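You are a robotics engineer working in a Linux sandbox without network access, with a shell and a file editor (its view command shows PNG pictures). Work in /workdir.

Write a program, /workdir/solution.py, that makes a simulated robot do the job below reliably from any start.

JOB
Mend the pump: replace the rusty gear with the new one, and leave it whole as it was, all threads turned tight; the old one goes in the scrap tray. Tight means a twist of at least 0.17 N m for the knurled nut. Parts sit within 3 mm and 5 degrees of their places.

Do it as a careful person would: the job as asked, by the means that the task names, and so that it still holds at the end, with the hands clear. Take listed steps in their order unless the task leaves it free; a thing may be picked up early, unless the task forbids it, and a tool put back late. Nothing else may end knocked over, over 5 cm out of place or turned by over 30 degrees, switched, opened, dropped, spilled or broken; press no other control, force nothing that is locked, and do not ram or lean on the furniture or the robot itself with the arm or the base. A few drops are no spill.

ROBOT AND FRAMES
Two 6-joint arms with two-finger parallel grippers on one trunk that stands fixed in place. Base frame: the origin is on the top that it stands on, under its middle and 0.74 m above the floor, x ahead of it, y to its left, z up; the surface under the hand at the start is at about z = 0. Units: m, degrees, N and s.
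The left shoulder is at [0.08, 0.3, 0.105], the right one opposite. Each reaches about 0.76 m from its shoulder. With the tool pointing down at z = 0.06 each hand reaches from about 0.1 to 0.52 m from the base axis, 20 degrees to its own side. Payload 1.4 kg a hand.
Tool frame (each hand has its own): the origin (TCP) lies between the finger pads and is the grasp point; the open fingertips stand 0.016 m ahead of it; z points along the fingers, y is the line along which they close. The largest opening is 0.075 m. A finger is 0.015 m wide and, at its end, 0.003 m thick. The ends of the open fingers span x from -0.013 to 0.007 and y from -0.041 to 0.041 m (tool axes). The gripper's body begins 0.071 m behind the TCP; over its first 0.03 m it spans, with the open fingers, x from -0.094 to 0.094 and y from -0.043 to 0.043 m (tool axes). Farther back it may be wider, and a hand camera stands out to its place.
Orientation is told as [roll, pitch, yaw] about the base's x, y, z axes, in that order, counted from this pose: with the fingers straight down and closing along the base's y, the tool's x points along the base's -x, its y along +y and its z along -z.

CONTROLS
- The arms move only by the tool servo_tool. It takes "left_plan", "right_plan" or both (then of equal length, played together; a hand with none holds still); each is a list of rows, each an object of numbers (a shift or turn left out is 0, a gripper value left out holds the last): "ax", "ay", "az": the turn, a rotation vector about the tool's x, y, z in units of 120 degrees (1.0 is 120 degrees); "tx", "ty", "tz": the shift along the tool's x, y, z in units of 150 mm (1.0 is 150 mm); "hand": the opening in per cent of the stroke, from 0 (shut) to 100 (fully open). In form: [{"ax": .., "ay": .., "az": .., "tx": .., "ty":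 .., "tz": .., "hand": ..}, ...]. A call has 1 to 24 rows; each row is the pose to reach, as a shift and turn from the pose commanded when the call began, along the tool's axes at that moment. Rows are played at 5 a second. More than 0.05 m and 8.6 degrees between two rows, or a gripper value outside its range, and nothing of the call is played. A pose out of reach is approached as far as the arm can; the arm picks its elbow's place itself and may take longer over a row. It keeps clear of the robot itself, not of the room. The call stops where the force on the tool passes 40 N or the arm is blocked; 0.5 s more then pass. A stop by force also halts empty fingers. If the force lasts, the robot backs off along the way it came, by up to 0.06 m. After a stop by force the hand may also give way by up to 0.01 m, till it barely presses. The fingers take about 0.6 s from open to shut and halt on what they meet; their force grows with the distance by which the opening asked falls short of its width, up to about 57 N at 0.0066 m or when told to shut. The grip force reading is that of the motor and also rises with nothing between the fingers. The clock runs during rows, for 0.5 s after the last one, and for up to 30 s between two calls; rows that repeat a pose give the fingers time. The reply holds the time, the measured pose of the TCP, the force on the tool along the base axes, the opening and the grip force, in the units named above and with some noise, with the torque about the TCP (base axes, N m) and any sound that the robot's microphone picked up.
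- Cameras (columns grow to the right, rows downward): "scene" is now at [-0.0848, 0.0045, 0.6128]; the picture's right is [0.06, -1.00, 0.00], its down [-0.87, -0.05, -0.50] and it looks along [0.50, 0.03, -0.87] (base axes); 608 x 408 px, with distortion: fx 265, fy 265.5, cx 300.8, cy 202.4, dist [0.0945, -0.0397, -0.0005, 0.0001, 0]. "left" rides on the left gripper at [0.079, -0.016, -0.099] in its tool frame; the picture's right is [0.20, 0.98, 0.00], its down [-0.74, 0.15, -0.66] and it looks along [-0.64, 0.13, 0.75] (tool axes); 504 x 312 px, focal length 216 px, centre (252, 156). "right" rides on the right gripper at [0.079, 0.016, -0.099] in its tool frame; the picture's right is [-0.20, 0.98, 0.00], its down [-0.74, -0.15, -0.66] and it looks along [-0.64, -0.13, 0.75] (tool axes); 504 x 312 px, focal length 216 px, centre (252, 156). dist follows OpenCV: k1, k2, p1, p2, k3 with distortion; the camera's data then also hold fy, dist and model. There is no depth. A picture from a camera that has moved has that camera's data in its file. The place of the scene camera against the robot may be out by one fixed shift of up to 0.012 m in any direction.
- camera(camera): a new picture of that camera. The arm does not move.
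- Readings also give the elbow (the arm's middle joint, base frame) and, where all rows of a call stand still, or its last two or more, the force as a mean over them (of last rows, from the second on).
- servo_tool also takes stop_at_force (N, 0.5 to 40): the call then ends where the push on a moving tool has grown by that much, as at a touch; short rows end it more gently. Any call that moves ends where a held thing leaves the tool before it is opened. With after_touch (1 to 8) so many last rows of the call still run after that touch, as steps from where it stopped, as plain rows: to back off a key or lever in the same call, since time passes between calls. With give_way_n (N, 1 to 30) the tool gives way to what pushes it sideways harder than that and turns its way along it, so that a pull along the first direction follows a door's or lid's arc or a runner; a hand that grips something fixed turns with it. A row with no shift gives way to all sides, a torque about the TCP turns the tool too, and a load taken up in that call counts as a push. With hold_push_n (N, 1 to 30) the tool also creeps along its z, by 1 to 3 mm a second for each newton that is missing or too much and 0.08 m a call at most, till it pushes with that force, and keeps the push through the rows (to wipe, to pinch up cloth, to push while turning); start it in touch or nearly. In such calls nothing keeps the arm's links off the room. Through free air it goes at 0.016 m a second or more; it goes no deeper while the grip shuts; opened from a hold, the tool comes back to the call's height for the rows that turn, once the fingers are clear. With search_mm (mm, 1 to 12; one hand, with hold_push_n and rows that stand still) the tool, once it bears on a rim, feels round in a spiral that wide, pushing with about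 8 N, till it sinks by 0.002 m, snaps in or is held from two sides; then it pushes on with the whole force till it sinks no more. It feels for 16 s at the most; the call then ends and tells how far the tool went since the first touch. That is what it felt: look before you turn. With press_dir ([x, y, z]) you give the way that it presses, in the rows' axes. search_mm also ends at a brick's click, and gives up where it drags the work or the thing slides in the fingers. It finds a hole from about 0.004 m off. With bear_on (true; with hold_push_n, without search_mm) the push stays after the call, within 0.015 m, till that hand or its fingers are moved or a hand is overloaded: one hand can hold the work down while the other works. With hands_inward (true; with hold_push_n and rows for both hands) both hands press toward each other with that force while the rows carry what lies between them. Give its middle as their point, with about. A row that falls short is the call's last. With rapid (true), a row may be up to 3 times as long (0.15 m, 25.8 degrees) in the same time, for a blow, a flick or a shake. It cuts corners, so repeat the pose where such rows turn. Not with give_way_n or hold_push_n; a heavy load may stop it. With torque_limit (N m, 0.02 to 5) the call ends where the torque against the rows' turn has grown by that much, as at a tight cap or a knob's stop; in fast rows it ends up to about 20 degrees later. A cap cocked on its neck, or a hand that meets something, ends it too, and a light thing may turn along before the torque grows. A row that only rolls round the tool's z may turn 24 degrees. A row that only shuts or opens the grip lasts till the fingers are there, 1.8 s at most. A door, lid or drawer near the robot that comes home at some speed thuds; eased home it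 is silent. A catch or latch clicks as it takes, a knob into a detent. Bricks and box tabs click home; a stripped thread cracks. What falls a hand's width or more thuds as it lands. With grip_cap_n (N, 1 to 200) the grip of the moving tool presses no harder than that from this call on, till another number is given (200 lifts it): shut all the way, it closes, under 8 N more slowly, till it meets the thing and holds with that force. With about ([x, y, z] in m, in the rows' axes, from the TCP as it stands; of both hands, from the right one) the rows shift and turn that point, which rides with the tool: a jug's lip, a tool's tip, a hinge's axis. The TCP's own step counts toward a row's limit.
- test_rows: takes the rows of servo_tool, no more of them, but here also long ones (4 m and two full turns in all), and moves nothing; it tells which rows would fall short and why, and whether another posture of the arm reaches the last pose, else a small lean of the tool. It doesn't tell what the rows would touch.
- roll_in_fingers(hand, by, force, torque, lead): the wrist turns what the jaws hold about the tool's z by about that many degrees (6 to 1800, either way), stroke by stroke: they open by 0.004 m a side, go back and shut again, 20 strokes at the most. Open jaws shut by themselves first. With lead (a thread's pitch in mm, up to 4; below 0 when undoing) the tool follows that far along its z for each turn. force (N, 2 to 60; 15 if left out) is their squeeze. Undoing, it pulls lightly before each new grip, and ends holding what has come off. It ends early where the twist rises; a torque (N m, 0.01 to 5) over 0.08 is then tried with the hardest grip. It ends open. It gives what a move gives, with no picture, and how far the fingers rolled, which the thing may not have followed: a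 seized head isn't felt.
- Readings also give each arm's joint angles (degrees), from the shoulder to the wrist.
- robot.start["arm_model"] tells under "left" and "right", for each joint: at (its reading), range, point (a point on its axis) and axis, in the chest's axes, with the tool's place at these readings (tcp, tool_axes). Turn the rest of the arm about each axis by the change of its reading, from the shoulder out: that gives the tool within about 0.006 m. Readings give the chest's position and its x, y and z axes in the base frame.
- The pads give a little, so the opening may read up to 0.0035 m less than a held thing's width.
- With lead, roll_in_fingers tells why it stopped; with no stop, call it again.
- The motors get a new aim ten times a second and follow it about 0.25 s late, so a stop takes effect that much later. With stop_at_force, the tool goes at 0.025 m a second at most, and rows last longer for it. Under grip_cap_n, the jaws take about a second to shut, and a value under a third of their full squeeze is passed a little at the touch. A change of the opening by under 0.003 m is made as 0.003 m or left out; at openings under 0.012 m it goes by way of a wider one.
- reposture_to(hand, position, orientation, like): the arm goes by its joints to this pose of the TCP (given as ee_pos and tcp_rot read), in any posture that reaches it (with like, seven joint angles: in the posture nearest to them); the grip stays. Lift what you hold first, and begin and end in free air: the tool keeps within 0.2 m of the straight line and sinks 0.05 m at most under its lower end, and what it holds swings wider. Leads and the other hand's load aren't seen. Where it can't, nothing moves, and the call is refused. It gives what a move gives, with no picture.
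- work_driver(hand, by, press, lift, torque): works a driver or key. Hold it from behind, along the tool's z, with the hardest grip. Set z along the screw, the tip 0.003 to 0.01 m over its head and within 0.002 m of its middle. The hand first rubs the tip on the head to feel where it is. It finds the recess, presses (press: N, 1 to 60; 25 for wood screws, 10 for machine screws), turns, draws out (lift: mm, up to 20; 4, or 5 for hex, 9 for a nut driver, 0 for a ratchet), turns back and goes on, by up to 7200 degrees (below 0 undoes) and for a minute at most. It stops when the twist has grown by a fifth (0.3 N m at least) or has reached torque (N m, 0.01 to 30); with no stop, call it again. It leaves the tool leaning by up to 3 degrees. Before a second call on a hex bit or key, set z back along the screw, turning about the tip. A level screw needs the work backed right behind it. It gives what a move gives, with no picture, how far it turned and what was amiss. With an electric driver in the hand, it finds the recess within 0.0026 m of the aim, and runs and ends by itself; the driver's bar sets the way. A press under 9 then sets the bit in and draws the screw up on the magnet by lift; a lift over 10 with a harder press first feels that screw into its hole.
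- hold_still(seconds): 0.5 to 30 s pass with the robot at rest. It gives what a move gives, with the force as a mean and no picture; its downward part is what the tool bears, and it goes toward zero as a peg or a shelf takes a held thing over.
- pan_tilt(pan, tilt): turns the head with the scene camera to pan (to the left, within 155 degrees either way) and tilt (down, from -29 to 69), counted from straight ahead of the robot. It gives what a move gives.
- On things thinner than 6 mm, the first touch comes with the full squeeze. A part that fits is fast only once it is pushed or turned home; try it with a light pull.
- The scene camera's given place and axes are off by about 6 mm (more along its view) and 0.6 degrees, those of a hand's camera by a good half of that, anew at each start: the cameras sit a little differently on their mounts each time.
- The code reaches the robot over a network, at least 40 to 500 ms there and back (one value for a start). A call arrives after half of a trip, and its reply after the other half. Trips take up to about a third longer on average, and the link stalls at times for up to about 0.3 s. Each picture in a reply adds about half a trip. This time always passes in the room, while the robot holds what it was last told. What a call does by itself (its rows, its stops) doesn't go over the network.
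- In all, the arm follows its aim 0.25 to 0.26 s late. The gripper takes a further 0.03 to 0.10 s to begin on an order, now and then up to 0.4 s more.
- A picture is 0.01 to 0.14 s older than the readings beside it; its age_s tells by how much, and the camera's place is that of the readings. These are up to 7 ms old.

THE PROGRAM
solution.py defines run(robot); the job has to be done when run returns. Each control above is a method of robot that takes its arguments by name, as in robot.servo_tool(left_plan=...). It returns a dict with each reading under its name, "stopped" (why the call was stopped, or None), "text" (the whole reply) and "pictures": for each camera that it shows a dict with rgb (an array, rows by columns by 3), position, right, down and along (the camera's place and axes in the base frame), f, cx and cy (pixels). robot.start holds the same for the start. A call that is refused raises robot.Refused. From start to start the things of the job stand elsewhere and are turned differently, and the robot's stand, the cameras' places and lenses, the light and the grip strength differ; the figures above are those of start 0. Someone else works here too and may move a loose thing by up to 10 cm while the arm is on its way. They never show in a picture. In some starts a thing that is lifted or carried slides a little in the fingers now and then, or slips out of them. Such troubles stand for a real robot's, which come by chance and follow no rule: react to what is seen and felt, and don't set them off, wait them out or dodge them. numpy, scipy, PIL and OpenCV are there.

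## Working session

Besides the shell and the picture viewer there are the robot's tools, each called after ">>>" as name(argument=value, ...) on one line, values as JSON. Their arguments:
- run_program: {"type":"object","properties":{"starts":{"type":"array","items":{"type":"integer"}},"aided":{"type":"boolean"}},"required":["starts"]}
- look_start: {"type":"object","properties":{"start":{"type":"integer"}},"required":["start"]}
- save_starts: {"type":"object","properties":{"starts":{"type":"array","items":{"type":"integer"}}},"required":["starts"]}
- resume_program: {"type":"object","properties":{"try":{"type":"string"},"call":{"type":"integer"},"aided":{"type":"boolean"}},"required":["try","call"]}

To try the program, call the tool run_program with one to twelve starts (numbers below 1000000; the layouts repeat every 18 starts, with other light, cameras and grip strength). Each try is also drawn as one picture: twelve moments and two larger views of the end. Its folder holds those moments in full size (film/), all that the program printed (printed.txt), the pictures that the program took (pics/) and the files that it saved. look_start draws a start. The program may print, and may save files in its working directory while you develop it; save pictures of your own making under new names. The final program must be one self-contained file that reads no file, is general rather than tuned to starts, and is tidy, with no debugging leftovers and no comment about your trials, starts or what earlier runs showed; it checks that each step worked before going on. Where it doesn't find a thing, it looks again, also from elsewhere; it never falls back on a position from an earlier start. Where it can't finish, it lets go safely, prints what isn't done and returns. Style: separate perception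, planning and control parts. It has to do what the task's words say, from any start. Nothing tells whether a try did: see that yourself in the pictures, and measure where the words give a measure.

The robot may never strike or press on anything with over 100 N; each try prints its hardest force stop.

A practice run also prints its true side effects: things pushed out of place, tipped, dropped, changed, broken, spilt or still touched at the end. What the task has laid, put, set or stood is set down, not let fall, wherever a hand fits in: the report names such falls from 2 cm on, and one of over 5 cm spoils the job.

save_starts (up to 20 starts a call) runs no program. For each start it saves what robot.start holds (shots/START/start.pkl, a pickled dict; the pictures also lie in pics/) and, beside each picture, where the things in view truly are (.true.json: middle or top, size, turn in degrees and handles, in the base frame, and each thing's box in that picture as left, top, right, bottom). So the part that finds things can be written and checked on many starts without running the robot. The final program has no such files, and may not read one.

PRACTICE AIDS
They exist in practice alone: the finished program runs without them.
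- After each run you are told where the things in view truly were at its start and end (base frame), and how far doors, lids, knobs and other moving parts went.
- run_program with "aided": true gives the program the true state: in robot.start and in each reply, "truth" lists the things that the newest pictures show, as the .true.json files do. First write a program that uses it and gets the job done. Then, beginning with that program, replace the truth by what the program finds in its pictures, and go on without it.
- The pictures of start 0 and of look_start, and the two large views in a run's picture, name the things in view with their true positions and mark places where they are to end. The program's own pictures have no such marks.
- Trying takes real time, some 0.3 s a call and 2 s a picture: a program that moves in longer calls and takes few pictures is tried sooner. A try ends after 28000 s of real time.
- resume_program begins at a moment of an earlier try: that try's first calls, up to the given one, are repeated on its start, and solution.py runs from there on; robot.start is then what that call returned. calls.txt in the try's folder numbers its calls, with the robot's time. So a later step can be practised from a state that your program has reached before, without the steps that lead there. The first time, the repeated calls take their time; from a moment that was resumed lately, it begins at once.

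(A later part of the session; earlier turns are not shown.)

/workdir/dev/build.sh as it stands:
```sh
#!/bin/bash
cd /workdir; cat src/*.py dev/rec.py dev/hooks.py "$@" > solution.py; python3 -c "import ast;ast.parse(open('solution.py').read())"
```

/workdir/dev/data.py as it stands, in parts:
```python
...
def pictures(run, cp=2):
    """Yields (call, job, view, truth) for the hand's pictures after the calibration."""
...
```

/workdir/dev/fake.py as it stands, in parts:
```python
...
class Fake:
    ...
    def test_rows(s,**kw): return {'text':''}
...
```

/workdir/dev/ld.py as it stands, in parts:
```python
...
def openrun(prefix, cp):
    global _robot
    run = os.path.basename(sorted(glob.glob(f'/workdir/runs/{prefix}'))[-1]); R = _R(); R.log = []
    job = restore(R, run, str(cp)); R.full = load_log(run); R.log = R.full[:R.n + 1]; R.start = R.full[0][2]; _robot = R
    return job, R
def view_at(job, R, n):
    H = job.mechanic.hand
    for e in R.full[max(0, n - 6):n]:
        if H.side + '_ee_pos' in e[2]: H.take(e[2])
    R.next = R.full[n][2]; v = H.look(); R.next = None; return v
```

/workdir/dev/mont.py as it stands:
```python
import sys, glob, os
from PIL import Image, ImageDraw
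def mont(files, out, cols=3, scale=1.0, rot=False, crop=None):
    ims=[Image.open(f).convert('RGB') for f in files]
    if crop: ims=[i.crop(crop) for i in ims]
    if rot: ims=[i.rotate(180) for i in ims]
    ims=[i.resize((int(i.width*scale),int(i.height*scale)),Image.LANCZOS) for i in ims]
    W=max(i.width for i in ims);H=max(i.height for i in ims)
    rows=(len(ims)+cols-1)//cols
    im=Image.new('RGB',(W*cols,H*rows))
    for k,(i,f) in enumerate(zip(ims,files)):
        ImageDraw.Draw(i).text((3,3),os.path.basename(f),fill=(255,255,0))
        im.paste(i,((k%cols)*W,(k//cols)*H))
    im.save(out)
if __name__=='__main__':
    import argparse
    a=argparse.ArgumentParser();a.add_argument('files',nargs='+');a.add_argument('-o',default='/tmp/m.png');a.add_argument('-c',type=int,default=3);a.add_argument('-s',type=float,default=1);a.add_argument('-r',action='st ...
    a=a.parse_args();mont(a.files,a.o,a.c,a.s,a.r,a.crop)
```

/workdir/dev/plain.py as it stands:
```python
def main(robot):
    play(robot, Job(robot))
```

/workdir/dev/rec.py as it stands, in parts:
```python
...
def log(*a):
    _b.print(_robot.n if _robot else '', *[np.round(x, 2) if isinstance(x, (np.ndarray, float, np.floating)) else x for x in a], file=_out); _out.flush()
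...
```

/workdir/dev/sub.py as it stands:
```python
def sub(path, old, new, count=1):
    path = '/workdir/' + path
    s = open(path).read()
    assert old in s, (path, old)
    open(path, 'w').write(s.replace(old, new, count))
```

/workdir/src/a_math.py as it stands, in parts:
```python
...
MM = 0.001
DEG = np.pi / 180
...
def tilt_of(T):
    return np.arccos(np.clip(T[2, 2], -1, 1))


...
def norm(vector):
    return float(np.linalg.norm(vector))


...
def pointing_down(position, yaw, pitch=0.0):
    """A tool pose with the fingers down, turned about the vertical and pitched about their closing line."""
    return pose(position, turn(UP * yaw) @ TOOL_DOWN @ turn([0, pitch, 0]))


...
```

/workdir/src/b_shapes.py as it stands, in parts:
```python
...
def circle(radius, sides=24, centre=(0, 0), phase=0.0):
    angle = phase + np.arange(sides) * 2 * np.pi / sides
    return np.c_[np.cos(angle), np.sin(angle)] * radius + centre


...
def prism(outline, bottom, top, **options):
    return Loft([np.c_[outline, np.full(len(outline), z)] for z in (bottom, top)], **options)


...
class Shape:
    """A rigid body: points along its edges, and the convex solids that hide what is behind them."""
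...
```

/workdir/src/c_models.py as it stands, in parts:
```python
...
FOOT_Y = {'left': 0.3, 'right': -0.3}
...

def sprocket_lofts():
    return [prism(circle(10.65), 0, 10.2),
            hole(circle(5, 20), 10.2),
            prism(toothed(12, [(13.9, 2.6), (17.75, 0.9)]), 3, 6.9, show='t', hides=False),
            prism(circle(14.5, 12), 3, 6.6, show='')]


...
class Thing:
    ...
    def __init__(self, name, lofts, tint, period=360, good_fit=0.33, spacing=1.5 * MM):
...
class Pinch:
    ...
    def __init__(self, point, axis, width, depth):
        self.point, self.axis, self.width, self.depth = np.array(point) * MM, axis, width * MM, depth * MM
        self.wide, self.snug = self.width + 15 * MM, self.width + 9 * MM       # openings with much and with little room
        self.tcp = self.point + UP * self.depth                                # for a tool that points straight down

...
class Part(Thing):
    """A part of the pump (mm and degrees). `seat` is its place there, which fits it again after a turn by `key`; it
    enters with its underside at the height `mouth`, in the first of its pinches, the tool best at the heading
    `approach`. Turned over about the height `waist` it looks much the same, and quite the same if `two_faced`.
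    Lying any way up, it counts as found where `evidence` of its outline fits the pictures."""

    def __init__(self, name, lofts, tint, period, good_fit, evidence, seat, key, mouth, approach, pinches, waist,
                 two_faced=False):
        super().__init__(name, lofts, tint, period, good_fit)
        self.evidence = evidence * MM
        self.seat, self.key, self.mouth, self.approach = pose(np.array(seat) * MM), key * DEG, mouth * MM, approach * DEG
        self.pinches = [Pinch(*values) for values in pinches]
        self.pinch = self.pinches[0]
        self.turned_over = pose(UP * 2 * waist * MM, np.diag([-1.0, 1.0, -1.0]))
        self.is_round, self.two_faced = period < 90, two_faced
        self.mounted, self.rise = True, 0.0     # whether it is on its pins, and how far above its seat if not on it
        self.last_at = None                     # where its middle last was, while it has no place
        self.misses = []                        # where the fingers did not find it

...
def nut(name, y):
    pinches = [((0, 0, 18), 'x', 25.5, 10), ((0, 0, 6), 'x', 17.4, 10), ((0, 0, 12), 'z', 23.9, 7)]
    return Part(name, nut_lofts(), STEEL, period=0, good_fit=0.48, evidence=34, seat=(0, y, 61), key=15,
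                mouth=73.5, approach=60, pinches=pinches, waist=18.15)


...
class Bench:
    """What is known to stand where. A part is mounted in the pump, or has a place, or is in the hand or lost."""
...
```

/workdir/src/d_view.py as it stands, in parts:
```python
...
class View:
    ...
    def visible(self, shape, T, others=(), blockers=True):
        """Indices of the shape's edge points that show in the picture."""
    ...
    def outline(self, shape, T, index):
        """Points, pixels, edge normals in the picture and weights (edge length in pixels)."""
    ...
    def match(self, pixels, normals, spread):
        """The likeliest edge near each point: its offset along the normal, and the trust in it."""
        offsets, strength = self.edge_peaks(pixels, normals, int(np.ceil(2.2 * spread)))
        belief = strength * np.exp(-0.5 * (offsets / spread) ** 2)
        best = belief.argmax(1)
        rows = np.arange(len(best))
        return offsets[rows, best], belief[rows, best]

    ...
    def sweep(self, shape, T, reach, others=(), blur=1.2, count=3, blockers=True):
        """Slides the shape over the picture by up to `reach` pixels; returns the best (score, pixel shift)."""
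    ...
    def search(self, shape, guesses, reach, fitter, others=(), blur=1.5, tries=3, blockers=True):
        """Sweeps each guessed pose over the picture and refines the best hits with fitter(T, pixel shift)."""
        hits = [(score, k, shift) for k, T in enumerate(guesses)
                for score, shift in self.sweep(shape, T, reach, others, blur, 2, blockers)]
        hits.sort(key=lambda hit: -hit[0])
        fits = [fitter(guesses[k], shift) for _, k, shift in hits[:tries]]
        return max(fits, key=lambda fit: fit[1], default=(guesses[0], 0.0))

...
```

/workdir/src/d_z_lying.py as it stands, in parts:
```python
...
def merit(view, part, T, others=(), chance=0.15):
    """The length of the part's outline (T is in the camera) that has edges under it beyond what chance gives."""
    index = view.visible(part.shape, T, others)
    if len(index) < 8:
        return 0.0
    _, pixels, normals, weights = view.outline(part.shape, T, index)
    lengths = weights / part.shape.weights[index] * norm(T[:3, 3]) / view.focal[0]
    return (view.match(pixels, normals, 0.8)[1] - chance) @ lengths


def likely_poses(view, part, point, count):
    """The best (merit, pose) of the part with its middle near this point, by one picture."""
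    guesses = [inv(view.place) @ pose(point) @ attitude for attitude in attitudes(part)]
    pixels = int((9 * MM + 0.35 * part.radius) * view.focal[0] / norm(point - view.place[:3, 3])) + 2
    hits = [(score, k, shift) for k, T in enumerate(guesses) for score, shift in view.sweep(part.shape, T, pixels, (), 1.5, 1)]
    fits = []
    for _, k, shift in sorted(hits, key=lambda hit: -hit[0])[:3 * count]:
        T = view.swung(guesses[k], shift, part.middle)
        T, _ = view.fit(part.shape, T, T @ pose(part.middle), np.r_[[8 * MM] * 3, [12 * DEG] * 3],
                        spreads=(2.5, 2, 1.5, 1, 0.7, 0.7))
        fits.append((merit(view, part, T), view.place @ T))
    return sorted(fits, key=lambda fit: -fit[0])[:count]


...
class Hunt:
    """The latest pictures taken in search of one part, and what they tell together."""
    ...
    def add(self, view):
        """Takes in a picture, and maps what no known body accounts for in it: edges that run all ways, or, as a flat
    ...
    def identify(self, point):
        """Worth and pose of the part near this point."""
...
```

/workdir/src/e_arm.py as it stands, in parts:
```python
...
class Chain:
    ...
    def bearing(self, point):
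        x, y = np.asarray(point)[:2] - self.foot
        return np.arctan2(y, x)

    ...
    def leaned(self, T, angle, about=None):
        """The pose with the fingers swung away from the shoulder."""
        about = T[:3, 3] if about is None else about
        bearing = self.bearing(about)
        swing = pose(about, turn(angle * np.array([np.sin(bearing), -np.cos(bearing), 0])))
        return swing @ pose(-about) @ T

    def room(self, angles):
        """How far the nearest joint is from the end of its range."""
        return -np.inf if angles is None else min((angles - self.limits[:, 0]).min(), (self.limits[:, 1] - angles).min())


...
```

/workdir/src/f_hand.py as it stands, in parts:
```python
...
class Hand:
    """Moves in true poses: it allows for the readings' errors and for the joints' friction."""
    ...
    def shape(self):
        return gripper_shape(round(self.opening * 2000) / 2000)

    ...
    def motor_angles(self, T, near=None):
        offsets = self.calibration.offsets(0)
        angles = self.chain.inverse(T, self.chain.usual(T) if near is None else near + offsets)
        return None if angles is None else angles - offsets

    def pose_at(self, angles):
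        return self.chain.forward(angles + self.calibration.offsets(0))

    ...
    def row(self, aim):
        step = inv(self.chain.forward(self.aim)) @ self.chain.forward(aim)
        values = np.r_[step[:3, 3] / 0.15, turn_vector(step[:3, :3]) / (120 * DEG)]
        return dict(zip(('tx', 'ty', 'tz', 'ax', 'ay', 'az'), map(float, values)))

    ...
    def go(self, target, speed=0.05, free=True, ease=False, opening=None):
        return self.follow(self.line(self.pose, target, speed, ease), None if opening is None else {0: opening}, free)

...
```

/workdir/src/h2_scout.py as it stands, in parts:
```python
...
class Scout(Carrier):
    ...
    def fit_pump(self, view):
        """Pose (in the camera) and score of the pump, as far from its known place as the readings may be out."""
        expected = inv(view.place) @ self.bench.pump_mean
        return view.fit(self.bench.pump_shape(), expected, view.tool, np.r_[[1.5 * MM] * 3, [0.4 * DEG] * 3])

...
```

View /tmp/m.png

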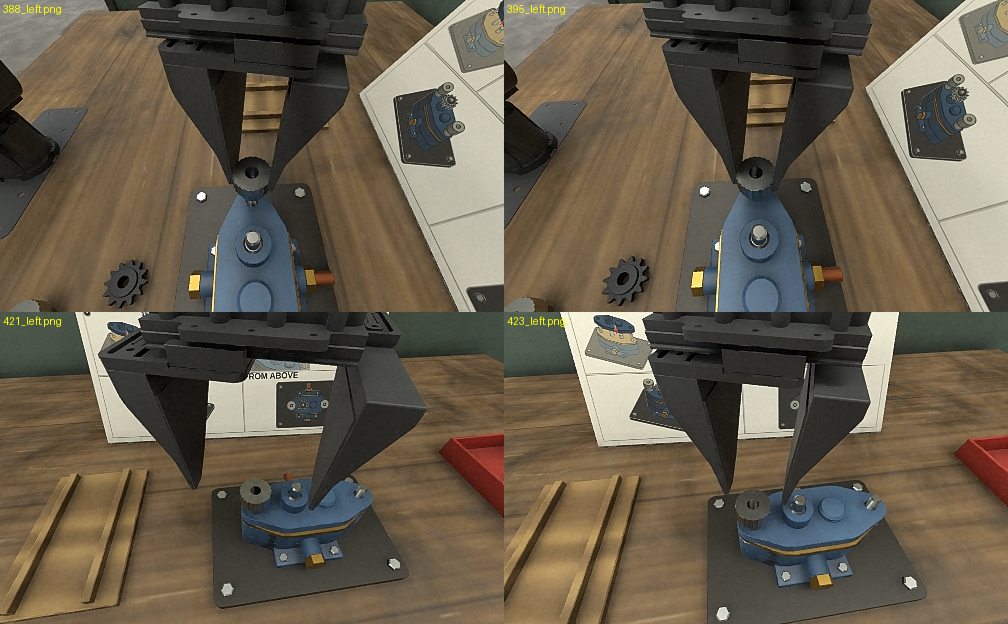

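```bash
cd /workdir && cat > /tmp/q.py <<'E'
import glob,re,numpy as np,collections
S=collections.defaultdict(list)
for f in sorted(glob.glob('/workdir/runs/0[23][802]_start*/log.txt')):
    st=None;k=0
    for l in open(f):
        m=re.match(r'\d+ ===== (\d+)',l)
        if m: st=int(m.group(1));k=0
        if '   stroke' in l:
            v=[np.array(x.split(),float) for x in re.findall(r'\[([^\]]*)\]',l)[:3]]
            w=l.split(); k+=1
            S[st].append((np.linalg.norm(v[1]),np.hypot(*v[0][:2]),v[0][2]-float(w[3]),f.split('/')[-2],w[0],k,v[1],v[0],w[2],w[3]))
for st in sorted(S):
    a=np.array([s[:3] for s in S[st]]); print(st,len(a),'F',np.percentile(a[:,0],[50,90,99,100]).round(1),'xy',np.percentile(a[:,1],[50,90,99,100]).round(1),'dz',np.percentile(a[:,2],[0,1,10,50,90]).round(1))
    for s in sorted(S[st],key=lambda s:-s[0])[:4]: print('    ',*s[3:])
E
python3 /tmp/q.py; grep -h "STOP" runs/0{28,30,32}*/log.txt | grep -v SLIPPED | cut -d' ' -f2- | sed 's/[0-9.]\+/N/g' | cut -c1-130 | sort | uniq -c | sort -rn | head; awk '/===== 12/{f=1} /===== 13/{f=0} f' runs/030_start29/log.txt | grep stroke | cut -c1-170
```

```text
4 662 F [ 5.3  7.1  9.1 13.8] xy [1.1 2.1 5.  6.3] dz [-15.5 -14.2  -1.4  -0.3   0.6]
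     030_start20 63 24 [10.8 -7.  -5. ] [-0.55 -0.3   7.84] 70.02 21.5
     030_start30 46 6 [ 9.3 -5.6  2. ] [-0.34 -2.17  1.48] 54.81 1.88
     032_start60 57 24 [ 4.4 -4.  -8.1] [-1.26  0.05  7.44] 65.73 21.5
     028_start0 60 24 [ 5.9 -3.8 -7. ] [-0.48  0.94  7.11] 70.21 21.5
5 700 F [ 5.9  7.8 10.1 11.5] xy [1.2 2.5 5.3 6.4] dz [-15.2 -13.8  -1.5  -0.3   0.6]
     030_start30 92 12 [ 9.1 -5.5  4.4] [-0.36 -0.27  2.2 ] 63.37 1.67
     030_start31 88 12 [ 8.1 -7.3  2.9] [ 0.22 -0.53  3.42] 53.81 3.75
     030_start31 96 20 [ 7.9 -7.2  1.5] [ 0.03 -0.57  5.38] 53.81 6.25
     028_start0 100 24 [ 5.2 -6.5 -6.7] [-2.28 -2.54  7.47] 54.53 21.5
12 731 F [ 5.3  7.4  9.6 12. ] xy [ 0.8  2.   3.8 21.3] dz [-14.3  -0.8  -0.    2.6   3.8]
     028_start9 321 29 [ 9.6 -5.5  4.6] [ 0.95 -0.31 -0.72] -126.35 -2.71
     030_start30 464 37 [ 8.3 -5.2  4.2] [ 0.25 -0.04 -0.12] -65.18 -3.64
     028_start0 301 28 [ 7.4 -4.7  4.8] [ 0.52 -0.61  0.23] -89.86 -3.5
     028_start16 301 17 [ 9.3 -1.2  2.9] [0.59 0.   0.65] -108.04 -1.47
13 801 F [ 5.7  8.6 12.5 15.8] xy [1.  2.1 4.3 5.9] dz [-1.8 -1.  -0.1  2.4  3.6]
     030_start30 544 47 [-11.   11.4  -0.3] [ 1.19 -0.74 -0.15] -16.76 -2.67
     030_start30 564 67 [-10.5  11.1   0. ] [ 1.79 -0.06 -1.81] 3.24 -3.81
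     028_start9 394 38 [ 9.6 -9.2  5.2] [ 0.79 -0.98 -0.6 ] -117.86 -3.63
     028_start12 433 51 [-11.3   8.3  -0.5] [ 1.74  0.77 -1.29] -26.23 -3.41
     40 STOP left hand out of reach, approached as far as the arm can: row N (row N: the arm would meet the other arm; short by N m and N 
     14 STOP left hand out of reach, approached as far as the arm can: row N (row N: the arm would meet the robot's body; short by N m and
      9 STOP stopped in row N (left hand): the held thing left the tool; the commanded pose is now the measured one STOPPED:stopped in row
      2 STOP heard: thud | stopped in row N (left hand): the held thing left the tool; the commanded pose is now the measured one STOPPED:
      1 STOP stopped in row N (left hand): the torque grew by the amount asked; the commanded pose is now the measured one STOPPED:stopped
      1    stroke N N at [N -N  N ] o N F [ N -N -N] M [-N -N   N  ] lag N N stopped in row N (left hand): the held thing left the tool; t
      1    stroke N N at [ N -N   N] o N F [-N -N  N] M [-N -N -N] lag N N stopped in row N (left hand): the held thing left the tool; the
      1    stroke N N at [ N -N   N ] o N F [-N  N   N] M [-N -N  N  ] lag N N stopped in row N (left hand): the held thing left the tool;
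      1    stroke N N at [ N -N    N] o N F [-N   N  -N] M [-N -N  N] lag N N stopped in row N (left hand): the held thing left the tool; 
      1    stroke -N N at [-N  N   N] o N F [ N  -N -N] M [-N  N -N ] lag N N stopped in row N (left hand): the torque grew by the amount 
335    stroke -105.34 3.53 at [1.26 0.91 5.99] o 24.8 F [ 6.  -1.5  3.8] M [0.12 0.61 0.08] lag -0.08 632.1 
336    stroke -109.02 3.53 at [1.3  0.8  6.07] o 24.8 F [ 2.1 -2.8  0.9] M [0.03 0.01 0.12] lag -0.44 633.4 
337    stroke 70.98 5.9 at [-0.12 -0.79  6.72] o 24.8 F [ 4.5 -0.9  1. ] M [ 0.21  0.12 -0.07] lag 0.48 637.9 
338    stroke -109.02 2.9 at [1.2  0.4  6.86] o 24.8 F [ 5.7 -1.7  4.9] M [-0.12  0.22  0.1 ] lag -0.3 640.5 
339    stroke 70.98 5.27 at [ 0.07 -0.49  5.7 ] o 24.8 F [ 2.5 -1.4  1.4] M [ 0.11  0.05 -0.01] lag 0.44 645.0 
340    stroke -109.02 2.27 at [1.2  0.11 5.63] o 24.8 F [ 3.6 -1.4  4. ] M [-0.17 -0.04  0.04] lag -0.42 647.7 
341    stroke 70.98 4.65 at [ 0.27 -0.18  5.11] o 24.8 F [ 4.2 -1.   2.1] M [ 0.11  0.05 -0.05] lag 0.77 652.6 
342    stroke -109.02 1.65 at [ 0.82 -0.2   5.05] o 24.8 F [ 4.3 -0.8  3.4] M [-0.17  0.48  0.09] lag -0.48 656.6 
343    stroke 70.98 4.02 at [-0.01 -0.18  4.12] o 24.8 F [ 3.7 -1.1  1.3] M [ 0.09 -0.01 -0.06] lag 0.47 661.1 
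344    stroke -109.02 1.02 at [ 1.01 -0.46  4.15] o 24.8 F [ 4.2 -1.3  3. ] M [-0.15  0.46  0.1 ] lag -0.18 663.8 
345    stroke 70.98 3.4 at [-0.02 -0.79  3.63] o 24.4 F [ 4.8 -1.8  1.5] M [ 0.21  0.4  -0.09] lag 0.55 667.9 
346    stroke -109.02 0.4 at [1.21 0.24 3.55] o 24.4 F [ 5.4 -1.1  4.2] M [-0.04  0.67  0.05] lag -0.25 670.6 
347    stroke 70.98 2.77 at [0.39 0.83 2.24] o 24.4 F [3.6 0.1 0.8] M [ 0.07  0.09 -0.06] lag 0.69 675.1 
348    stroke -109.02 -0.23 at [ 0.71 -1.1   2.44] o 24.4 F [ 4.7 -1.5  3.8] M [-0.1   0.59  0.05] lag -0.23 677.9 
349    stroke 70.98 2.15 at [ 0.17 -0.19  2.05] o 24.4 F [ 4.1 -1.3  1.5] M [ 0.1   0.07 -0.08] lag 0.49 682.2 
350    stroke -109.02 -0.85 at [ 0.82 -0.48  2.44] o 24.1 F [ 3.3 -2.1  3.2] M [-0.06  0.51  0.07] lag -0.41 685.3 
351    stroke 70.98 1.52 at [0.38 0.63 1.64] o 24.1 F [ 3.5 -2.4  1.4] M [ 0.09  0.07 -0.09] lag 0.78 689.6 
352    stroke -109.02 -1.48 at [ 0.81 -1.    1.85] o 24.1 F [ 5.2 -1.8  3.5] M [-0.08  0.41  0.04] lag -0.32 692.2 
353    stroke 70.98 0.9 at [-0.31 -0.78  1.11] o 24.1 F [ 4.5 -1.9  2. ] M [ 0.15  0.13 -0.08] lag 0.79 696.6 
354    stroke -109.02 -2.1 at [1.01 0.02 0.95] o 23.3 F [ 4.  -1.   3.6] M [-0.16 -0.06  0.06] lag -0.36 699.4 
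355    stroke 70.98 0.27 at [ 0.08 -0.37  0.14] o 23.3 F [ 3.  -1.5  0. ] M [ 0.25  0.47 -0.1 ] lag 0.15 703.9 
356    stroke 50.98 -2.73 at [ 0.05  0.1  -0.12] o 23.3 F [-3.8  0.8 -0.8] M [-0.13 -0.2   0.08] lag -0.39 705.2 
357    stroke 30.98 -2.73 at [ 0.11  0.08 -0.15] o 23.3 F [-5.   2.8 -0.9] M [-0.11  0.01  0.1 ] lag -0.69 706.4 
358    stroke 10.98 -2.73 at [-0.22  0.17 -0.04] o 23.3 F [-5.3  1.2  0.5] M [-0.21 -0.23  0.07] lag -0.72 707.6 
359    stroke -9.02 -2.73 at [ 0.02  0.06 -0.07] o 23.3 F [-3.3  3.8  0.9] M [-0.37  0.07  0.1 ] lag -0.74 708.9 
360    stroke -29.02 -2.73 at [ 0.36 -0.04 -0.09] o 23.3 F [2.7 0.7 6. ] M [-0.37  0.02  0.09] lag -0.52 710.1 
361    stroke -49.02 -2.73 at [0.53 0.26 0.24] o 23.3 F [ 5.5 -1.8  4. ] M [-0.08  0.4   0.11] lag -0.56 711.4 
362    stroke -69.02 -2.73 at [0.76 0.24 0.37] o 23.3 F [ 4.3 -0.4  2.1] M [-0.31  0.11  0.05] lag -0.55 712.6 
363    stroke -89.02 -2.73 at [ 0.97 -0.24  0.25] o 23.3 F [ 5.5 -1.3  3.7] M [-0.13  0.57  0.09] lag -0.26 713.9 
364    stroke -109.02 -2.73 at [ 1.01 -0.18  0.34] o 23.3 F [ 6.1 -1.7  3.5] M [-0.05  0.57  0.1 ] lag -0.3 715.1 
365    stroke 70.98 -0.35 at [-0.02 -0.39  0.34] o 23.3 F [ 4.  -2.3  0.7] M [ 0.22  0.22 -0.09] lag 0.71 719.2 
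366    stroke 50.98 -3.35 at [-0.23 -0.08 -0.01] o 23.3 F [-3.   0.5  0.8] M [0.21 0.33 0.09] lag -0.88 720.4 
367    stroke 30.98 -3.35 at [-0.08  0.17 -0.06] o 23.3 F [-7.7  3.3  0.2] M [-0.28 -0.25  0.13] lag -0.41 721.7 
368    stroke 10.98 -3.35 at [0.08 0.27 0.05] o 23.3 F [-4.2  2.9  0.2] M [-0.09 -0.19  0.11] lag -0.58 722.9 
369    stroke -9.02 -3.35 at [0.39 0.26 0.04] o 23.3 F [-3.7  2.6  0. ] M [-0.19 -0.03  0.14] lag -0.49 724.3 
370    stroke -29.02 -3.35 at [0.46 0.17 0.11] o 23.3 F [1.9 0.6 5.7] M [-0.16 -0.05  0.08] lag -0.65 725.6 
371    stroke -49.02 -3.35 at [0.62 0.37 0.54] o 23.3 F [3.7 1.2 1.4] M [-0.23  0.32  0.13] lag -0.46 726.8 
372    stroke -69.02 -3.35 at [0.75 0.25 0.5 ] o 23.3 F [ 5.7 -1.8  3.9] M [-0.05  0.57  0.1 ] lag -0.26 728.1 
373    stroke -89.02 -3.35 at [ 0.88 -0.04  0.43] o 23.3 F [ 5.2 -2.2  3.2] M [0.04 0.27 0.08] lag -0.39 729.3 
374    stroke -109.02 -3.35 at [1.01 0.03 0.36] o 23.3 F [ 3.5 -0.8  3.1] M [0.11 0.43 0.08] lag -0.16 730.6 
375    stroke 70.98 -0.98 at [ 0.08  0.13 -1.48] o 23.3 F [ 3.2 -1.8  0.9] M [ 0.2   0.21 -0.07] lag 0.53 734.9 
376    stroke 50.98 -3.98 at [ 0.18  0.45 -1.72] o 23.3 F [-4.4  1.8  0.1] M [-0.14 -0.06  0.22] lag -1.49 736.1 
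377    stroke 30.98 -3.98 at [ 0.41  0.4  -1.7 ] o 23.3 F [-4.4  1.6  0. ] M [-0.16  0.08  0.7 ] lag -4.62 737.4 
```

```bash
cd /workdir && cat > dev/bench.py <<'E'
"""Offline benchmark of Hunt.identify on all logged close looks."""
exec(open('/workdir/dev/ld.py').read())
import re, time
def fix(job):
    for p in job.bench.parts:
        fresh = [q for q in Bench().parts if q.name == p.name][0]
        for k in vars(fresh):
            if k in ('marked', 'evidence', 'shape', 'lofts') or k not in vars(p): setattr(p, k, getattr(fresh, k))
def cases(pattern, name):
    for f in sorted(glob.glob(f'/workdir/runs/{pattern}/log.txt')):
        run = f.split('/')[-2]; cp = None; views = []; count = 0
        for l in open(f):
            w = l.split()
            if len(w) < 3: continue
            if w[1] == 'CHECKPOINT': cp = w[2]; views = []
            if 'hunt view' in l: views.append(int(w[0])); truth = l
            if w[1] == 'CLOSE' and name in l:
                part = ' '.join(w[2:]).split(' [')[0].rsplit(' ', 1)[0]; worth = float(' '.join(w[2:]).split(' [')[0].rsplit(' ', 1)[1])
                point = np.array(re.search(r'\[([^\]]*)\]', l).group(1).split(), float) * MM
                T = [np.array(m, float) for m in re.findall(r'\((-?\d+),(-?\d+),(-?\d+) y(-?\d+) t(\d+)\)', truth)]
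                count += 1
                if count <= 14: yield run, cp, part, views[-6:], point, worth, T
def evaluate(pattern, name, only=None):
    cache = {}
    for run, cp, pname, calls, point, old, truths in cases(pattern, name):
        if (run, cp) not in cache: cache = {(run, cp): openrun(run, cp)}
        job, R = cache[run, cp]; fix(job); M = job.mechanic; B = M.bench
        part = [p for p in B.parts if p.name == pname][0]; part.mounted = False; part.misses = []
        near = [t for t in truths if np.hypot(*(t[:2] - point[:2] / MM)) < 28]
        if only is not None and bool(near) != only: continue
        hunt = Hunt(part, B)
        for n in calls:
            view = view_at(job, R, n); T, score = M.fit_pump(view); B.pump.place = view.place @ T if score > 0.42 else B.pump_mean; hunt.add(view)
        t = time.time(); w, T = hunt.identify(point)
        tilt = tilt_of(T) / DEG; tt = near[0][4] if near else None
        err = None if tt is None else min(abs(tilt - tt), abs(180 - tilt - tt) if part.two_faced else 999)
        print(f'{run}:{calls[-1]} {pname} old {old:.2f} new {w:.2f} tilt {tilt:.0f} true {tt}', 'FALSE' if tt is None else 'BAD' if err > 10 else '', f'{time.time() - t:.1f}s', flush=True)
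if len(sys.argv) > 2: evaluate(sys.argv[1], sys.argv[2])
E
time OMP_NUM_THREADS=1 python3 dev/bench.py '0[23][802]_*' nut
```

```text
030_start21:110 second nut old 0.00 new 0.00 tilt 0 true 0.0  0.0s
030_start21:146 second nut old 0.63 new 1.05 tilt 77 true 73.0  1.6s
030_start21:160 second nut old 0.29 new 0.29 tilt 107 true None FALSE 1.6s
030_start21:190 second nut old 0.00 new 0.00 tilt 0 true 0.0  1.0s
030_start22:382 first nut old 0.00 new 0.45 tilt 127 true None FALSE 1.2s
030_start22:414 first nut old 0.14 new 0.14 tilt 118 true None FALSE 1.6s
030_start22:438 first nut old 0.24 new 0.23 tilt 114 true None FALSE 1.4s
030_start22:483 first nut old 0.00 new 0.42 tilt 84 true None FALSE 1.3s
030_start22:495 first nut old 0.41 new 0.81 tilt 97 true None FALSE 1.6s
030_start22:511 first nut old 0.08 new 0.00 tilt 0 true None FALSE 0.0s
030_start22:519 first nut old 0.12 new 0.13 tilt 54 true None FALSE 1.5s
030_start22:533 first nut old 0.49 new 0.51 tilt 125 true None FALSE 1.5s
030_start22:549 first nut old 0.31 new 0.27 tilt 78 true None FALSE 1.7s
030_start22:557 first nut old 0.00 new 0.26 tilt 113 true None FALSE 1.4s
030_start22:628 first nut old 0.06 new 0.72 tilt 85 true None FALSE 1.3s
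030_start22:652 first nut old 0.01 new 0.00 tilt 0 true None FALSE 0.0s
030_start22:687 first nut old 0.36 new 0.50 tilt 149 true None FALSE 1.5s
030_start22:693 first nut old 0.21 new 0.33 tilt 129 true None FALSE 1.7s
030_start23:71 first nut old 2.57 new 2.57 tilt 1 true 0.0  1.6s
030_start23:134 second nut old 2.90 new 2.89 tilt 0 true 0.0  1.6s
030_start24:114 second nut old 3.25 new 3.25 tilt 1 true 0.0  1.6s
030_start25:305 first nut old 1.57 new 1.57 tilt 75 true 73.0  1.5s
030_start25:330 first nut old 1.41 new 1.41 tilt 85 true 90.0  1.5s
030_start25:369 first nut old 3.91 new 3.92 tilt 178 true None FALSE 1.2s
030_start25:401 first nut old 1.51 new 1.53 tilt 90 true 90.0  1.5s
030_start26:75 first nut old 2.79 new 2.79 tilt 179 true 180.0  1.4s
030_start28:347 second nut old 2.95 new 2.95 tilt 1 true 0.0  1.4s
030_start29:113 second nut old 3.18 new 3.18 tilt 1 true 0.0  1.5s
030_start31:72 first nut old 1.57 new 1.58 tilt 76 true 73.0  1.4s
030_start31:289 first nut old 3.23 new 3.24 tilt 1 true 0.0  1.4s
030_start31:383 second nut old 1.45 new 1.31 tilt 90 true 90.0  1.4s
030_start31:414 second nut old 1.73 new 0.89 tilt 75 true 73.0  1.5s
030_start31:440 second nut old 2.97 new 1.80 tilt 1 true 0.0  1.5s
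032_start60:357 second nut old 1.05 new 1.07 tilt 39 true 90.0 BAD 1.4s
032_start60:367 second nut old 0.83 new 0.74 tilt 68 true 90.0 BAD 1.2s
032_start60:448 second nut old 0.30 new 0.31 tilt 111 true None FALSE 1.3s
032_start60:462 second nut old 0.34 new 0.34 tilt 117 true None FALSE 1.3s
032_start60:526 second nut old 0.86 new 0.76 tilt 67 true 90.0 BAD 1.3s
032_start60:536 second nut old 0.55 new 0.75 tilt 63 true 90.0 BAD 1.4s
032_start60:614 second nut old 0.35 new 0.29 tilt 122 true None FALSE 1.4s
032_start60:628 second nut old 0.32 new 0.50 tilt 117 true None FALSE 1.5s
032_start60:671 second nut old 0.15 new 0.17 tilt 81 true None FALSE 1.4s
032_start60:681 second nut old 0.39 new 0.36 tilt 38 true 0.0 BAD 1.4s
032_start60:700 second nut old 0.91 new 0.89 tilt 96 true 90.0  1.5s
032_start60:716 second nut old 0.00 new 0.72 tilt 117 true 90.0 BAD 1.5s
032_start60:785 second nut old 0.24 new 0.33 tilt 112 true None FALSE 1.5s
032_start60:789 second nut old 0.46 new 0.46 tilt 114 true None FALSE 1.4s
032_start62:117 first nut old 0.09 new 0.13 tilt 113 true None FALSE 1.5s
032_start62:125 first nut old 0.41 new 0.41 tilt 59 true None FALSE 1.6s
032_start62:150 first nut old -0.50 new -0.52 tilt 94 true None FALSE 1.1s
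032_start62:168 first nut old 0.22 new 0.12 tilt 93 true None FALSE 1.4s
032_start62:178 first nut old 0.22 new 0.20 tilt 138 true None FALSE 1.4s
032_start62:204 first nut old 0.21 new 0.31 tilt 57 true None FALSE 1.4s
032_start62:244 first nut old -0.02 new 0.04 tilt 121 true None FALSE 1.4s
032_start62:252 first nut old 0.35 new 0.35 tilt 120 true None FALSE 1.4s
032_start62:262 first nut old 0.16 new 0.20 tilt 65 true None FALSE 1.4s
032_start62:284 first nut old -0.51 new -0.51 tilt 117 true None FALSE 1.2s
032_start62:302 first nut old -0.02 new 0.04 tilt 71 true None FALSE 1.1s
032_start62:315 first nut old 0.17 new -0.02 tilt 79 true None FALSE 1.4s
032_start62:319 first nut old 0.31 new 0.19 tilt 116 true None FALSE 1.5s
032_start62:341 first nut old 0.28 new 0.27 tilt 113 true None FALSE 1.4s
real	2m30.547s
user	2m27.677s
sys	0m1.292s
```

```bash
cd /workdir && cat > /tmp/e.py <<'E'
exec(open('/workdir/dev/sub.py').read())
sub('src/c_models.py', '''def sprocket_lofts():''', '''def knurl_lofts():
    """Lines along the nut's head. Its ribs are so fine that there is an edge under each, however the nut is turned."""
    return [prism(circle(12.95, 4, phase=phase * DEG), 12.4, 23.9, show='s', hides=False) for phase in (0, 30, 60)]


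def sprocket_lofts():''')
sub('src/c_models.py', '''    Lying any way up, it counts as found where `evidence` of its outline fits the pictures."""''', '''    Lying any way up, it counts as found where `evidence` of its outline and its `markings` fits the pictures."""''')
sub('src/c_models.py', '''                 two_faced=False):
        super().__init__(name, lofts, tint, period, good_fit)
        self.evidence = evidence * MM
''', '''                 two_faced=False, markings=()):
        super().__init__(name, lofts, tint, period, good_fit)
        self.marked, self.evidence = Shape([*lofts, *markings]), evidence * MM
''')
sub('src/c_models.py', "pinches=pinches, waist=18.15)", "pinches=pinches, waist=18.15, markings=knurl_lofts())")
sub('src/d_z_lying.py', '''    index = view.visible(part.shape, T, others)
    if len(index) < 8:
        return 0.0
    _, pixels, normals, weights = view.outline(part.shape, T, index)
    lengths = weights / part.shape.weights[index] * norm(T[:3, 3]) / view.focal[0]''', '''    index = view.visible(part.marked, T, others)
    if len(index) < 8:
        return 0.0
    _, pixels, normals, weights = view.outline(part.marked, T, index)
    lengths = weights / part.marked.weights[index] * norm(T[:3, 3]) / view.focal[0]''')
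sub('src/d_z_lying.py', "view.sweep(part.shape, T, pixels, (), 1.5, 1)", "view.sweep(part.marked, T, pixels, (), 1.5, 1)")
E
python3 /tmp/e.py; dev/build.sh dev/plain.py; OMP_NUM_THREADS=1 python3 dev/bench.py '0[23][80]_*' nut > /tmp/b1.txt & OMP_NUM_THREADS=1 python3 dev/bench.py '032_*' nut > /tmp/b2.txt; wait; cat /tmp/b1.txt /tmp/b2.txt | grep -v FALSE;  cat /tmp/b1.txt /tmp/b2.txt | grep FALSE | awk '{print $7}' | sort -n | tr '\n' ' '
```

```text
030_start21:110 second nut old 0.00 new 0.00 tilt 0 true 0.0  0.0s
030_start21:146 second nut old 0.63 new 1.98 tilt 77 true 73.0  1.5s
030_start21:190 second nut old 0.00 new 1.80 tilt 73 true 0.0 BAD 1.1s
030_start23:71 first nut old 2.57 new 2.82 tilt 1 true 0.0  1.4s
030_start23:134 second nut old 2.90 new 3.01 tilt 0 true 0.0  1.3s
030_start24:114 second nut old 3.25 new 3.30 tilt 1 true 0.0  1.4s
030_start25:305 first nut old 1.57 new 2.39 tilt 75 true 73.0  1.2s
030_start25:330 first nut old 1.41 new 2.13 tilt 85 true 90.0  1.4s
030_start25:401 first nut old 1.51 new 2.08 tilt 90 true 90.0  1.5s
030_start26:75 first nut old 2.79 new 2.89 tilt 179 true 180.0  1.6s
030_start28:347 second nut old 2.95 new 3.09 tilt 1 true 0.0  1.6s
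030_start29:113 second nut old 3.18 new 3.31 tilt 1 true 0.0  1.6s
030_start31:72 first nut old 1.57 new 2.31 tilt 77 true 73.0  1.6s
030_start31:289 first nut old 3.23 new 3.34 tilt 1 true 0.0  1.5s
030_start31:383 second nut old 1.45 new 1.69 tilt 90 true 90.0  1.6s
030_start31:414 second nut old 1.73 new 1.15 tilt 75 true 73.0  1.5s
030_start31:440 second nut old 2.97 new 1.85 tilt 1 true 0.0  1.5s
032_start60:357 second nut old 1.05 new 1.85 tilt 90 true 90.0  1.6s
032_start60:367 second nut old 0.83 new 1.55 tilt 90 true 90.0  1.3s
032_start60:526 second nut old 0.86 new 1.15 tilt 89 true 90.0  1.3s
032_start60:536 second nut old 0.55 new 1.62 tilt 90 true 90.0  1.5s
032_start60:681 second nut old 0.39 new 0.16 tilt 38 true 0.0 BAD 1.4s
032_start60:700 second nut old 0.91 new 1.47 tilt 76 true 90.0 BAD 1.4s
032_start60:716 second nut old 0.00 new 1.49 tilt 90 true 90.0  1.4s
-0.72 -0.20 -0.20 -0.17 -0.04 0.00 0.00 0.00 0.00 0.02 0.04 0.07 0.07 0.09 0.09 0.16 0.16 0.17 0.18 0.21 0.23 0.24 0.25 0.27 0.29 0.29 0.29 0.30 0.30 0.33 0.34 0.35 0.37 0.40 0.45 0.56 4.07 
```

```bash
cd /workdir; cat > dev/p2.py <<'E'
def main(robot):
    global _robot; _robot = robot
    L, Rr = Hand(robot, 'left'), Hand(robot, 'right')
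    def park(H):
        y = FOOT_Y[H.side]; H.go(pointing_down([0.25, 1.45 * y, 0.125], np.sign(y) * 35 * DEG), 0.15, ease=True)
    def probe(H, point, lean, turned):
        T = H.chain.leaned(pointing_down(point, H.chain.bearing(point) + turned * DEG), lean * DEG)
        a = H.motor_angles(T)
        if H.chain.room(a) < 1 * DEG: return '-'
        t = robot.test_rows(**{H.side + '_plan': [H.row(a)]})['text']
        if "robot's body" in t: return 'B'
        if 'other arm' in t: return 'A'
        if 'short' in t: log(t.split('\n')[0]); return 's'
        return 'o'
    def table(H, centre, bearing, radii, leans):
        for r in radii:
            p = np.r_[np.array(centre) + r * MM * np.array([np.cos(bearing * DEG), np.sin(bearing * DEG)]), 0.02]
            print(H.side, centre, bearing, r, ' '.join(f'{lean}:' + ''.join(probe(H, p, lean, t) for t in (-90, -45, 0, 45, 90)) for lean in leans))
    park(Rr)
    table(L, (0.06, 0.3), -30, (60, 75, 90, 105, 120, 140, 160), (-45, -30, -15, 0))
    table(L, (0.0, 0.0), 45, (65, 80, 95, 110, 130), (-20, 0, 20, 40))
    table(L, (0.06, -0.3), 40, (65, 80, 95, 110), (15, 30, 45))
    Rr.go(Rr.pose_at(Rr.chain.zero), 0.15, ease=True); park(L)
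    table(Rr, (0.06, 0.3), -30, (60, 75, 90, 105, 120, 140), (15, 30, 45, 55))
    table(Rr, (0.06, 0.3), -70, (60, 75, 90, 105, 120, 140), (15, 30, 45, 55))
    print(robot.test_rows(right_plan=[Rr.row(Rr.motor_angles(Rr.chain.leaned(pointing_down([.119, .265, .02], 84 * DEG), 30 * DEG)))])['text'])
E
dev/build.sh dev/p2.py
```

```text
(no output)
```

>>> run_program(starts=[0], aided=true)

```text
start 0: the program ran to its end; ended at 35 s after 513 calls; force stops 0; side effects: none; picture: runs/033_start0/film.png
truly, at the start (base frame, m): new gear middle [0.226, -0.095, 0.018], turned 155.0 degrees; brass wear plate middle [0.34, 0.15, 0.049], turned -90.0 degrees; pump cover middle [0.34, 0.15, 0.062], turned -90.0 degrees; knurled nut middle [0.34, 0.2, 0.073], turned -90.0 degrees; knurled nut middle [0.34, 0.1, 0.073], turned -90.0 degrees; drive sprocket middle [0.34, 0.165, 0.079], turned -90.0 degrees; scrap tray top [0.36, -0.16, 0.004], turned -90.0 degrees; ribbed rest middle [0.37, 0.385, 0.009], turned -90.0 degrees; scrap tray middle [0.36, -0.16, 0.015], turned -90.0 degrees; leaflet middle [0.578, 0.244, 0.133], turned -85.0 degrees
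truly, at the end (base frame, m): new gear middle [0.226, -0.095, 0.018], turned 155.0 degrees; brass wear plate middle [0.34, 0.15, 0.049], turned -90.0 degrees; pump cover middle [0.34, 0.15, 0.062], turned -90.0 degrees; knurled nut middle [0.34, 0.2, 0.073], turned -90.0 degrees; knurled nut middle [0.34, 0.1, 0.073], turned -90.0 degrees; drive sprocket middle [0.34, 0.165, 0.079], turned -90.0 degrees; scrap tray top [0.36, -0.16, 0.004], turned -90.0 degrees; ribbed rest middle [0.37, 0.385, 0.009], turned -90.0 degrees; scrap tray middle [0.36, -0.16, 0.015], turned -90.0 degrees; leaflet middle [0.578, 0.244, 0.133], turned -85.0 degrees
left (0.06, 0.3) -30 60 -45:BBBBB -30:BBBBB -15:BBBBB 0:BBBBB
left (0.06, 0.3) -30 75 -45:BBooB -30:BBBoB -15:BBBBB 0:BBBBB
left (0.06, 0.3) -30 90 -45:oBooo -30:BBBoB -15:BBBoB 0:BBBBB
left (0.06, 0.3) -30 105 -45:ooooo -30:ooooo -15:BoBoB 0:BBBoB
left (0.06, 0.3) -30 120 -45:ooooo -30:ooooo -15:ooBoo 0:BBBoB
left (0.06, 0.3) -30 140 -45:ooooo -30:ooooo -15:ooooo 0:ooBoo
left (0.06, 0.3) -30 160 -45:ooooo -30:ooooo -15:ooooo 0:ooBoo
left (0.0, 0.0) 45 65 -20:sBBBB 0:sBBBB 20:sBBBB 40:soBBB
left (0.0, 0.0) 45 80 -20:sBBBB 0:sBBBB 20:sBBBo 40:soBBo
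left (0.0, 0.0) 45 95 -20:BBBBB 0:BBBBo 20:BoBoo 40:ooBoo
left (0.0, 0.0) 45 110 -20:BBBBB 0:BBBoo 20:BoBoo 40:ooBoo
left (0.0, 0.0) 45 130 -20:BBBoo 0:Boooo 20:ooBoo 40:BoBoo
left (0.06, -0.3) 40 65 15:A---A 30:ABBBA 45:ABBBA
left (0.06, -0.3) 40 80 15:A---o 30:ABBBo 45:ABBBo
left (0.06, -0.3) 40 95 15:A---o 30:ABBAo 45:ABBBo
left (0.06, -0.3) 40 110 15:AB-Ao 30:ABAoo 45:BBBoo
right (0.06, 0.3) -30 60 15:A---A 30:ABBBA 45:ABBBB 55:ABBBB
right (0.06, 0.3) -30 75 15:o---A 30:oABBA 45:oBBBB 55:oBBBB
right (0.06, 0.3) -30 90 15:o---A 30:oAABA 45:oABBB 55:ooBBB
right (0.06, 0.3) -30 105 15:o---A 30:oAABA 45:ooBBB 55:ooBBB
right (0.06, 0.3) -30 120 15:o---A 30:ooABA 45:ooBBB 55:ooBBB
right (0.06, 0.3) -30 140 15:o---A 30:oooBA 45:oooBB 55:oooBB
right (0.06, 0.3) -70 60 15:B---B 30:BBBBB 45:BBBBB 55:BBBBB
right (0.06, 0.3) -70 75 15:BBBAB 30:BBBBB 45:BBBBB 55:BBBBB
right (0.06, 0.3) -70 90 15:BBBAB 30:BBBBB 45:BBBBB 55:BBBBB
right (0.06, 0.3) -70 105 15:BBBAB 30:BBBBB 45:BBBBB 55:BBBoB
right (0.06, 0.3) -70 120 15:BBBAB 30:BBBoB 45:BBBoB 55:BBBoB
right (0.06, 0.3) -70 140 15:oBBAB 30:oBBoB 45:oBooo 55:oBooo
right hand would fall short: row 1 (row 1: the arm would meet the robot's body; short by 0.073 m and 10.0 degrees; no clear posture reaches the last pose from here)
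```

```bash
cd /workdir && python3 - <<'E'
L=[l.split() for l in open('runs/031_start60/calls.txt')]
print(' '.join(f"{l[0]}:{l[3][:3]}({float(l[1]):.0f})" for l in L[140:200]))
import os
print(sorted(int(f.split('_')[0]) for f in os.listdir('runs/031_start60/pics') if f.endswith('png'))[15:45])
E
```

```text
141:ser(349) 142:ser(350) 143:ser(351) 144:ser(352) 145:ser(354) 146:cam(354) 147:ser(359) 148:cam(360) 149:ser(361) 150:ser(363) 151:ser(364) 152:ser(366) 153:ser(367) 154:ser(369) 155:ser(375) 156:ser(376) 157:cam(376) 158:ser(378) 159:ser(380) 160:ser(381) 161:tes(382) 162:ser(386) 163:cam(386) 164:ser(388) 165:ser(390) 166:ser(391) 167:ser(392) 168:ser(393) 169:ser(395) 170:cam(395) 171:tes(396) 172:ser(398) 173:cam(398) 174:ser(400) 175:cam(400) 176:ser(401) 177:ser(402) 178:ser(404) 179:ser(405) 180:ser(411) 181:ser(412) 182:cam(412) 183:ser(414) 184:ser(415) 185:ser(417) 186:ser(418) 187:ser(419) 188:ser(420) 189:ser(422) 190:ser(426) 191:cam(426) 192:ser(429) 193:cam(429) 194:ser(446) 195:cam(446) 196:ser(449) 197:cam(449) 198:ser(457) 199:cam(457) 200:ser(460)
[93, 131, 138, 141, 153, 160, 163, 174, 181, 184, 193, 200, 207, 210, 213, 220, 230, 232, 235, 237, 239, 241, 243, 247, 250, 252, 258, 262, 264, 266]
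```

```bash
cd /workdir && python3 dev/mont.py -r -s 1 -c 2 runs/031_start60/pics/{184,193,200,207,220,230}_left.png
```

```text
(no output)
```

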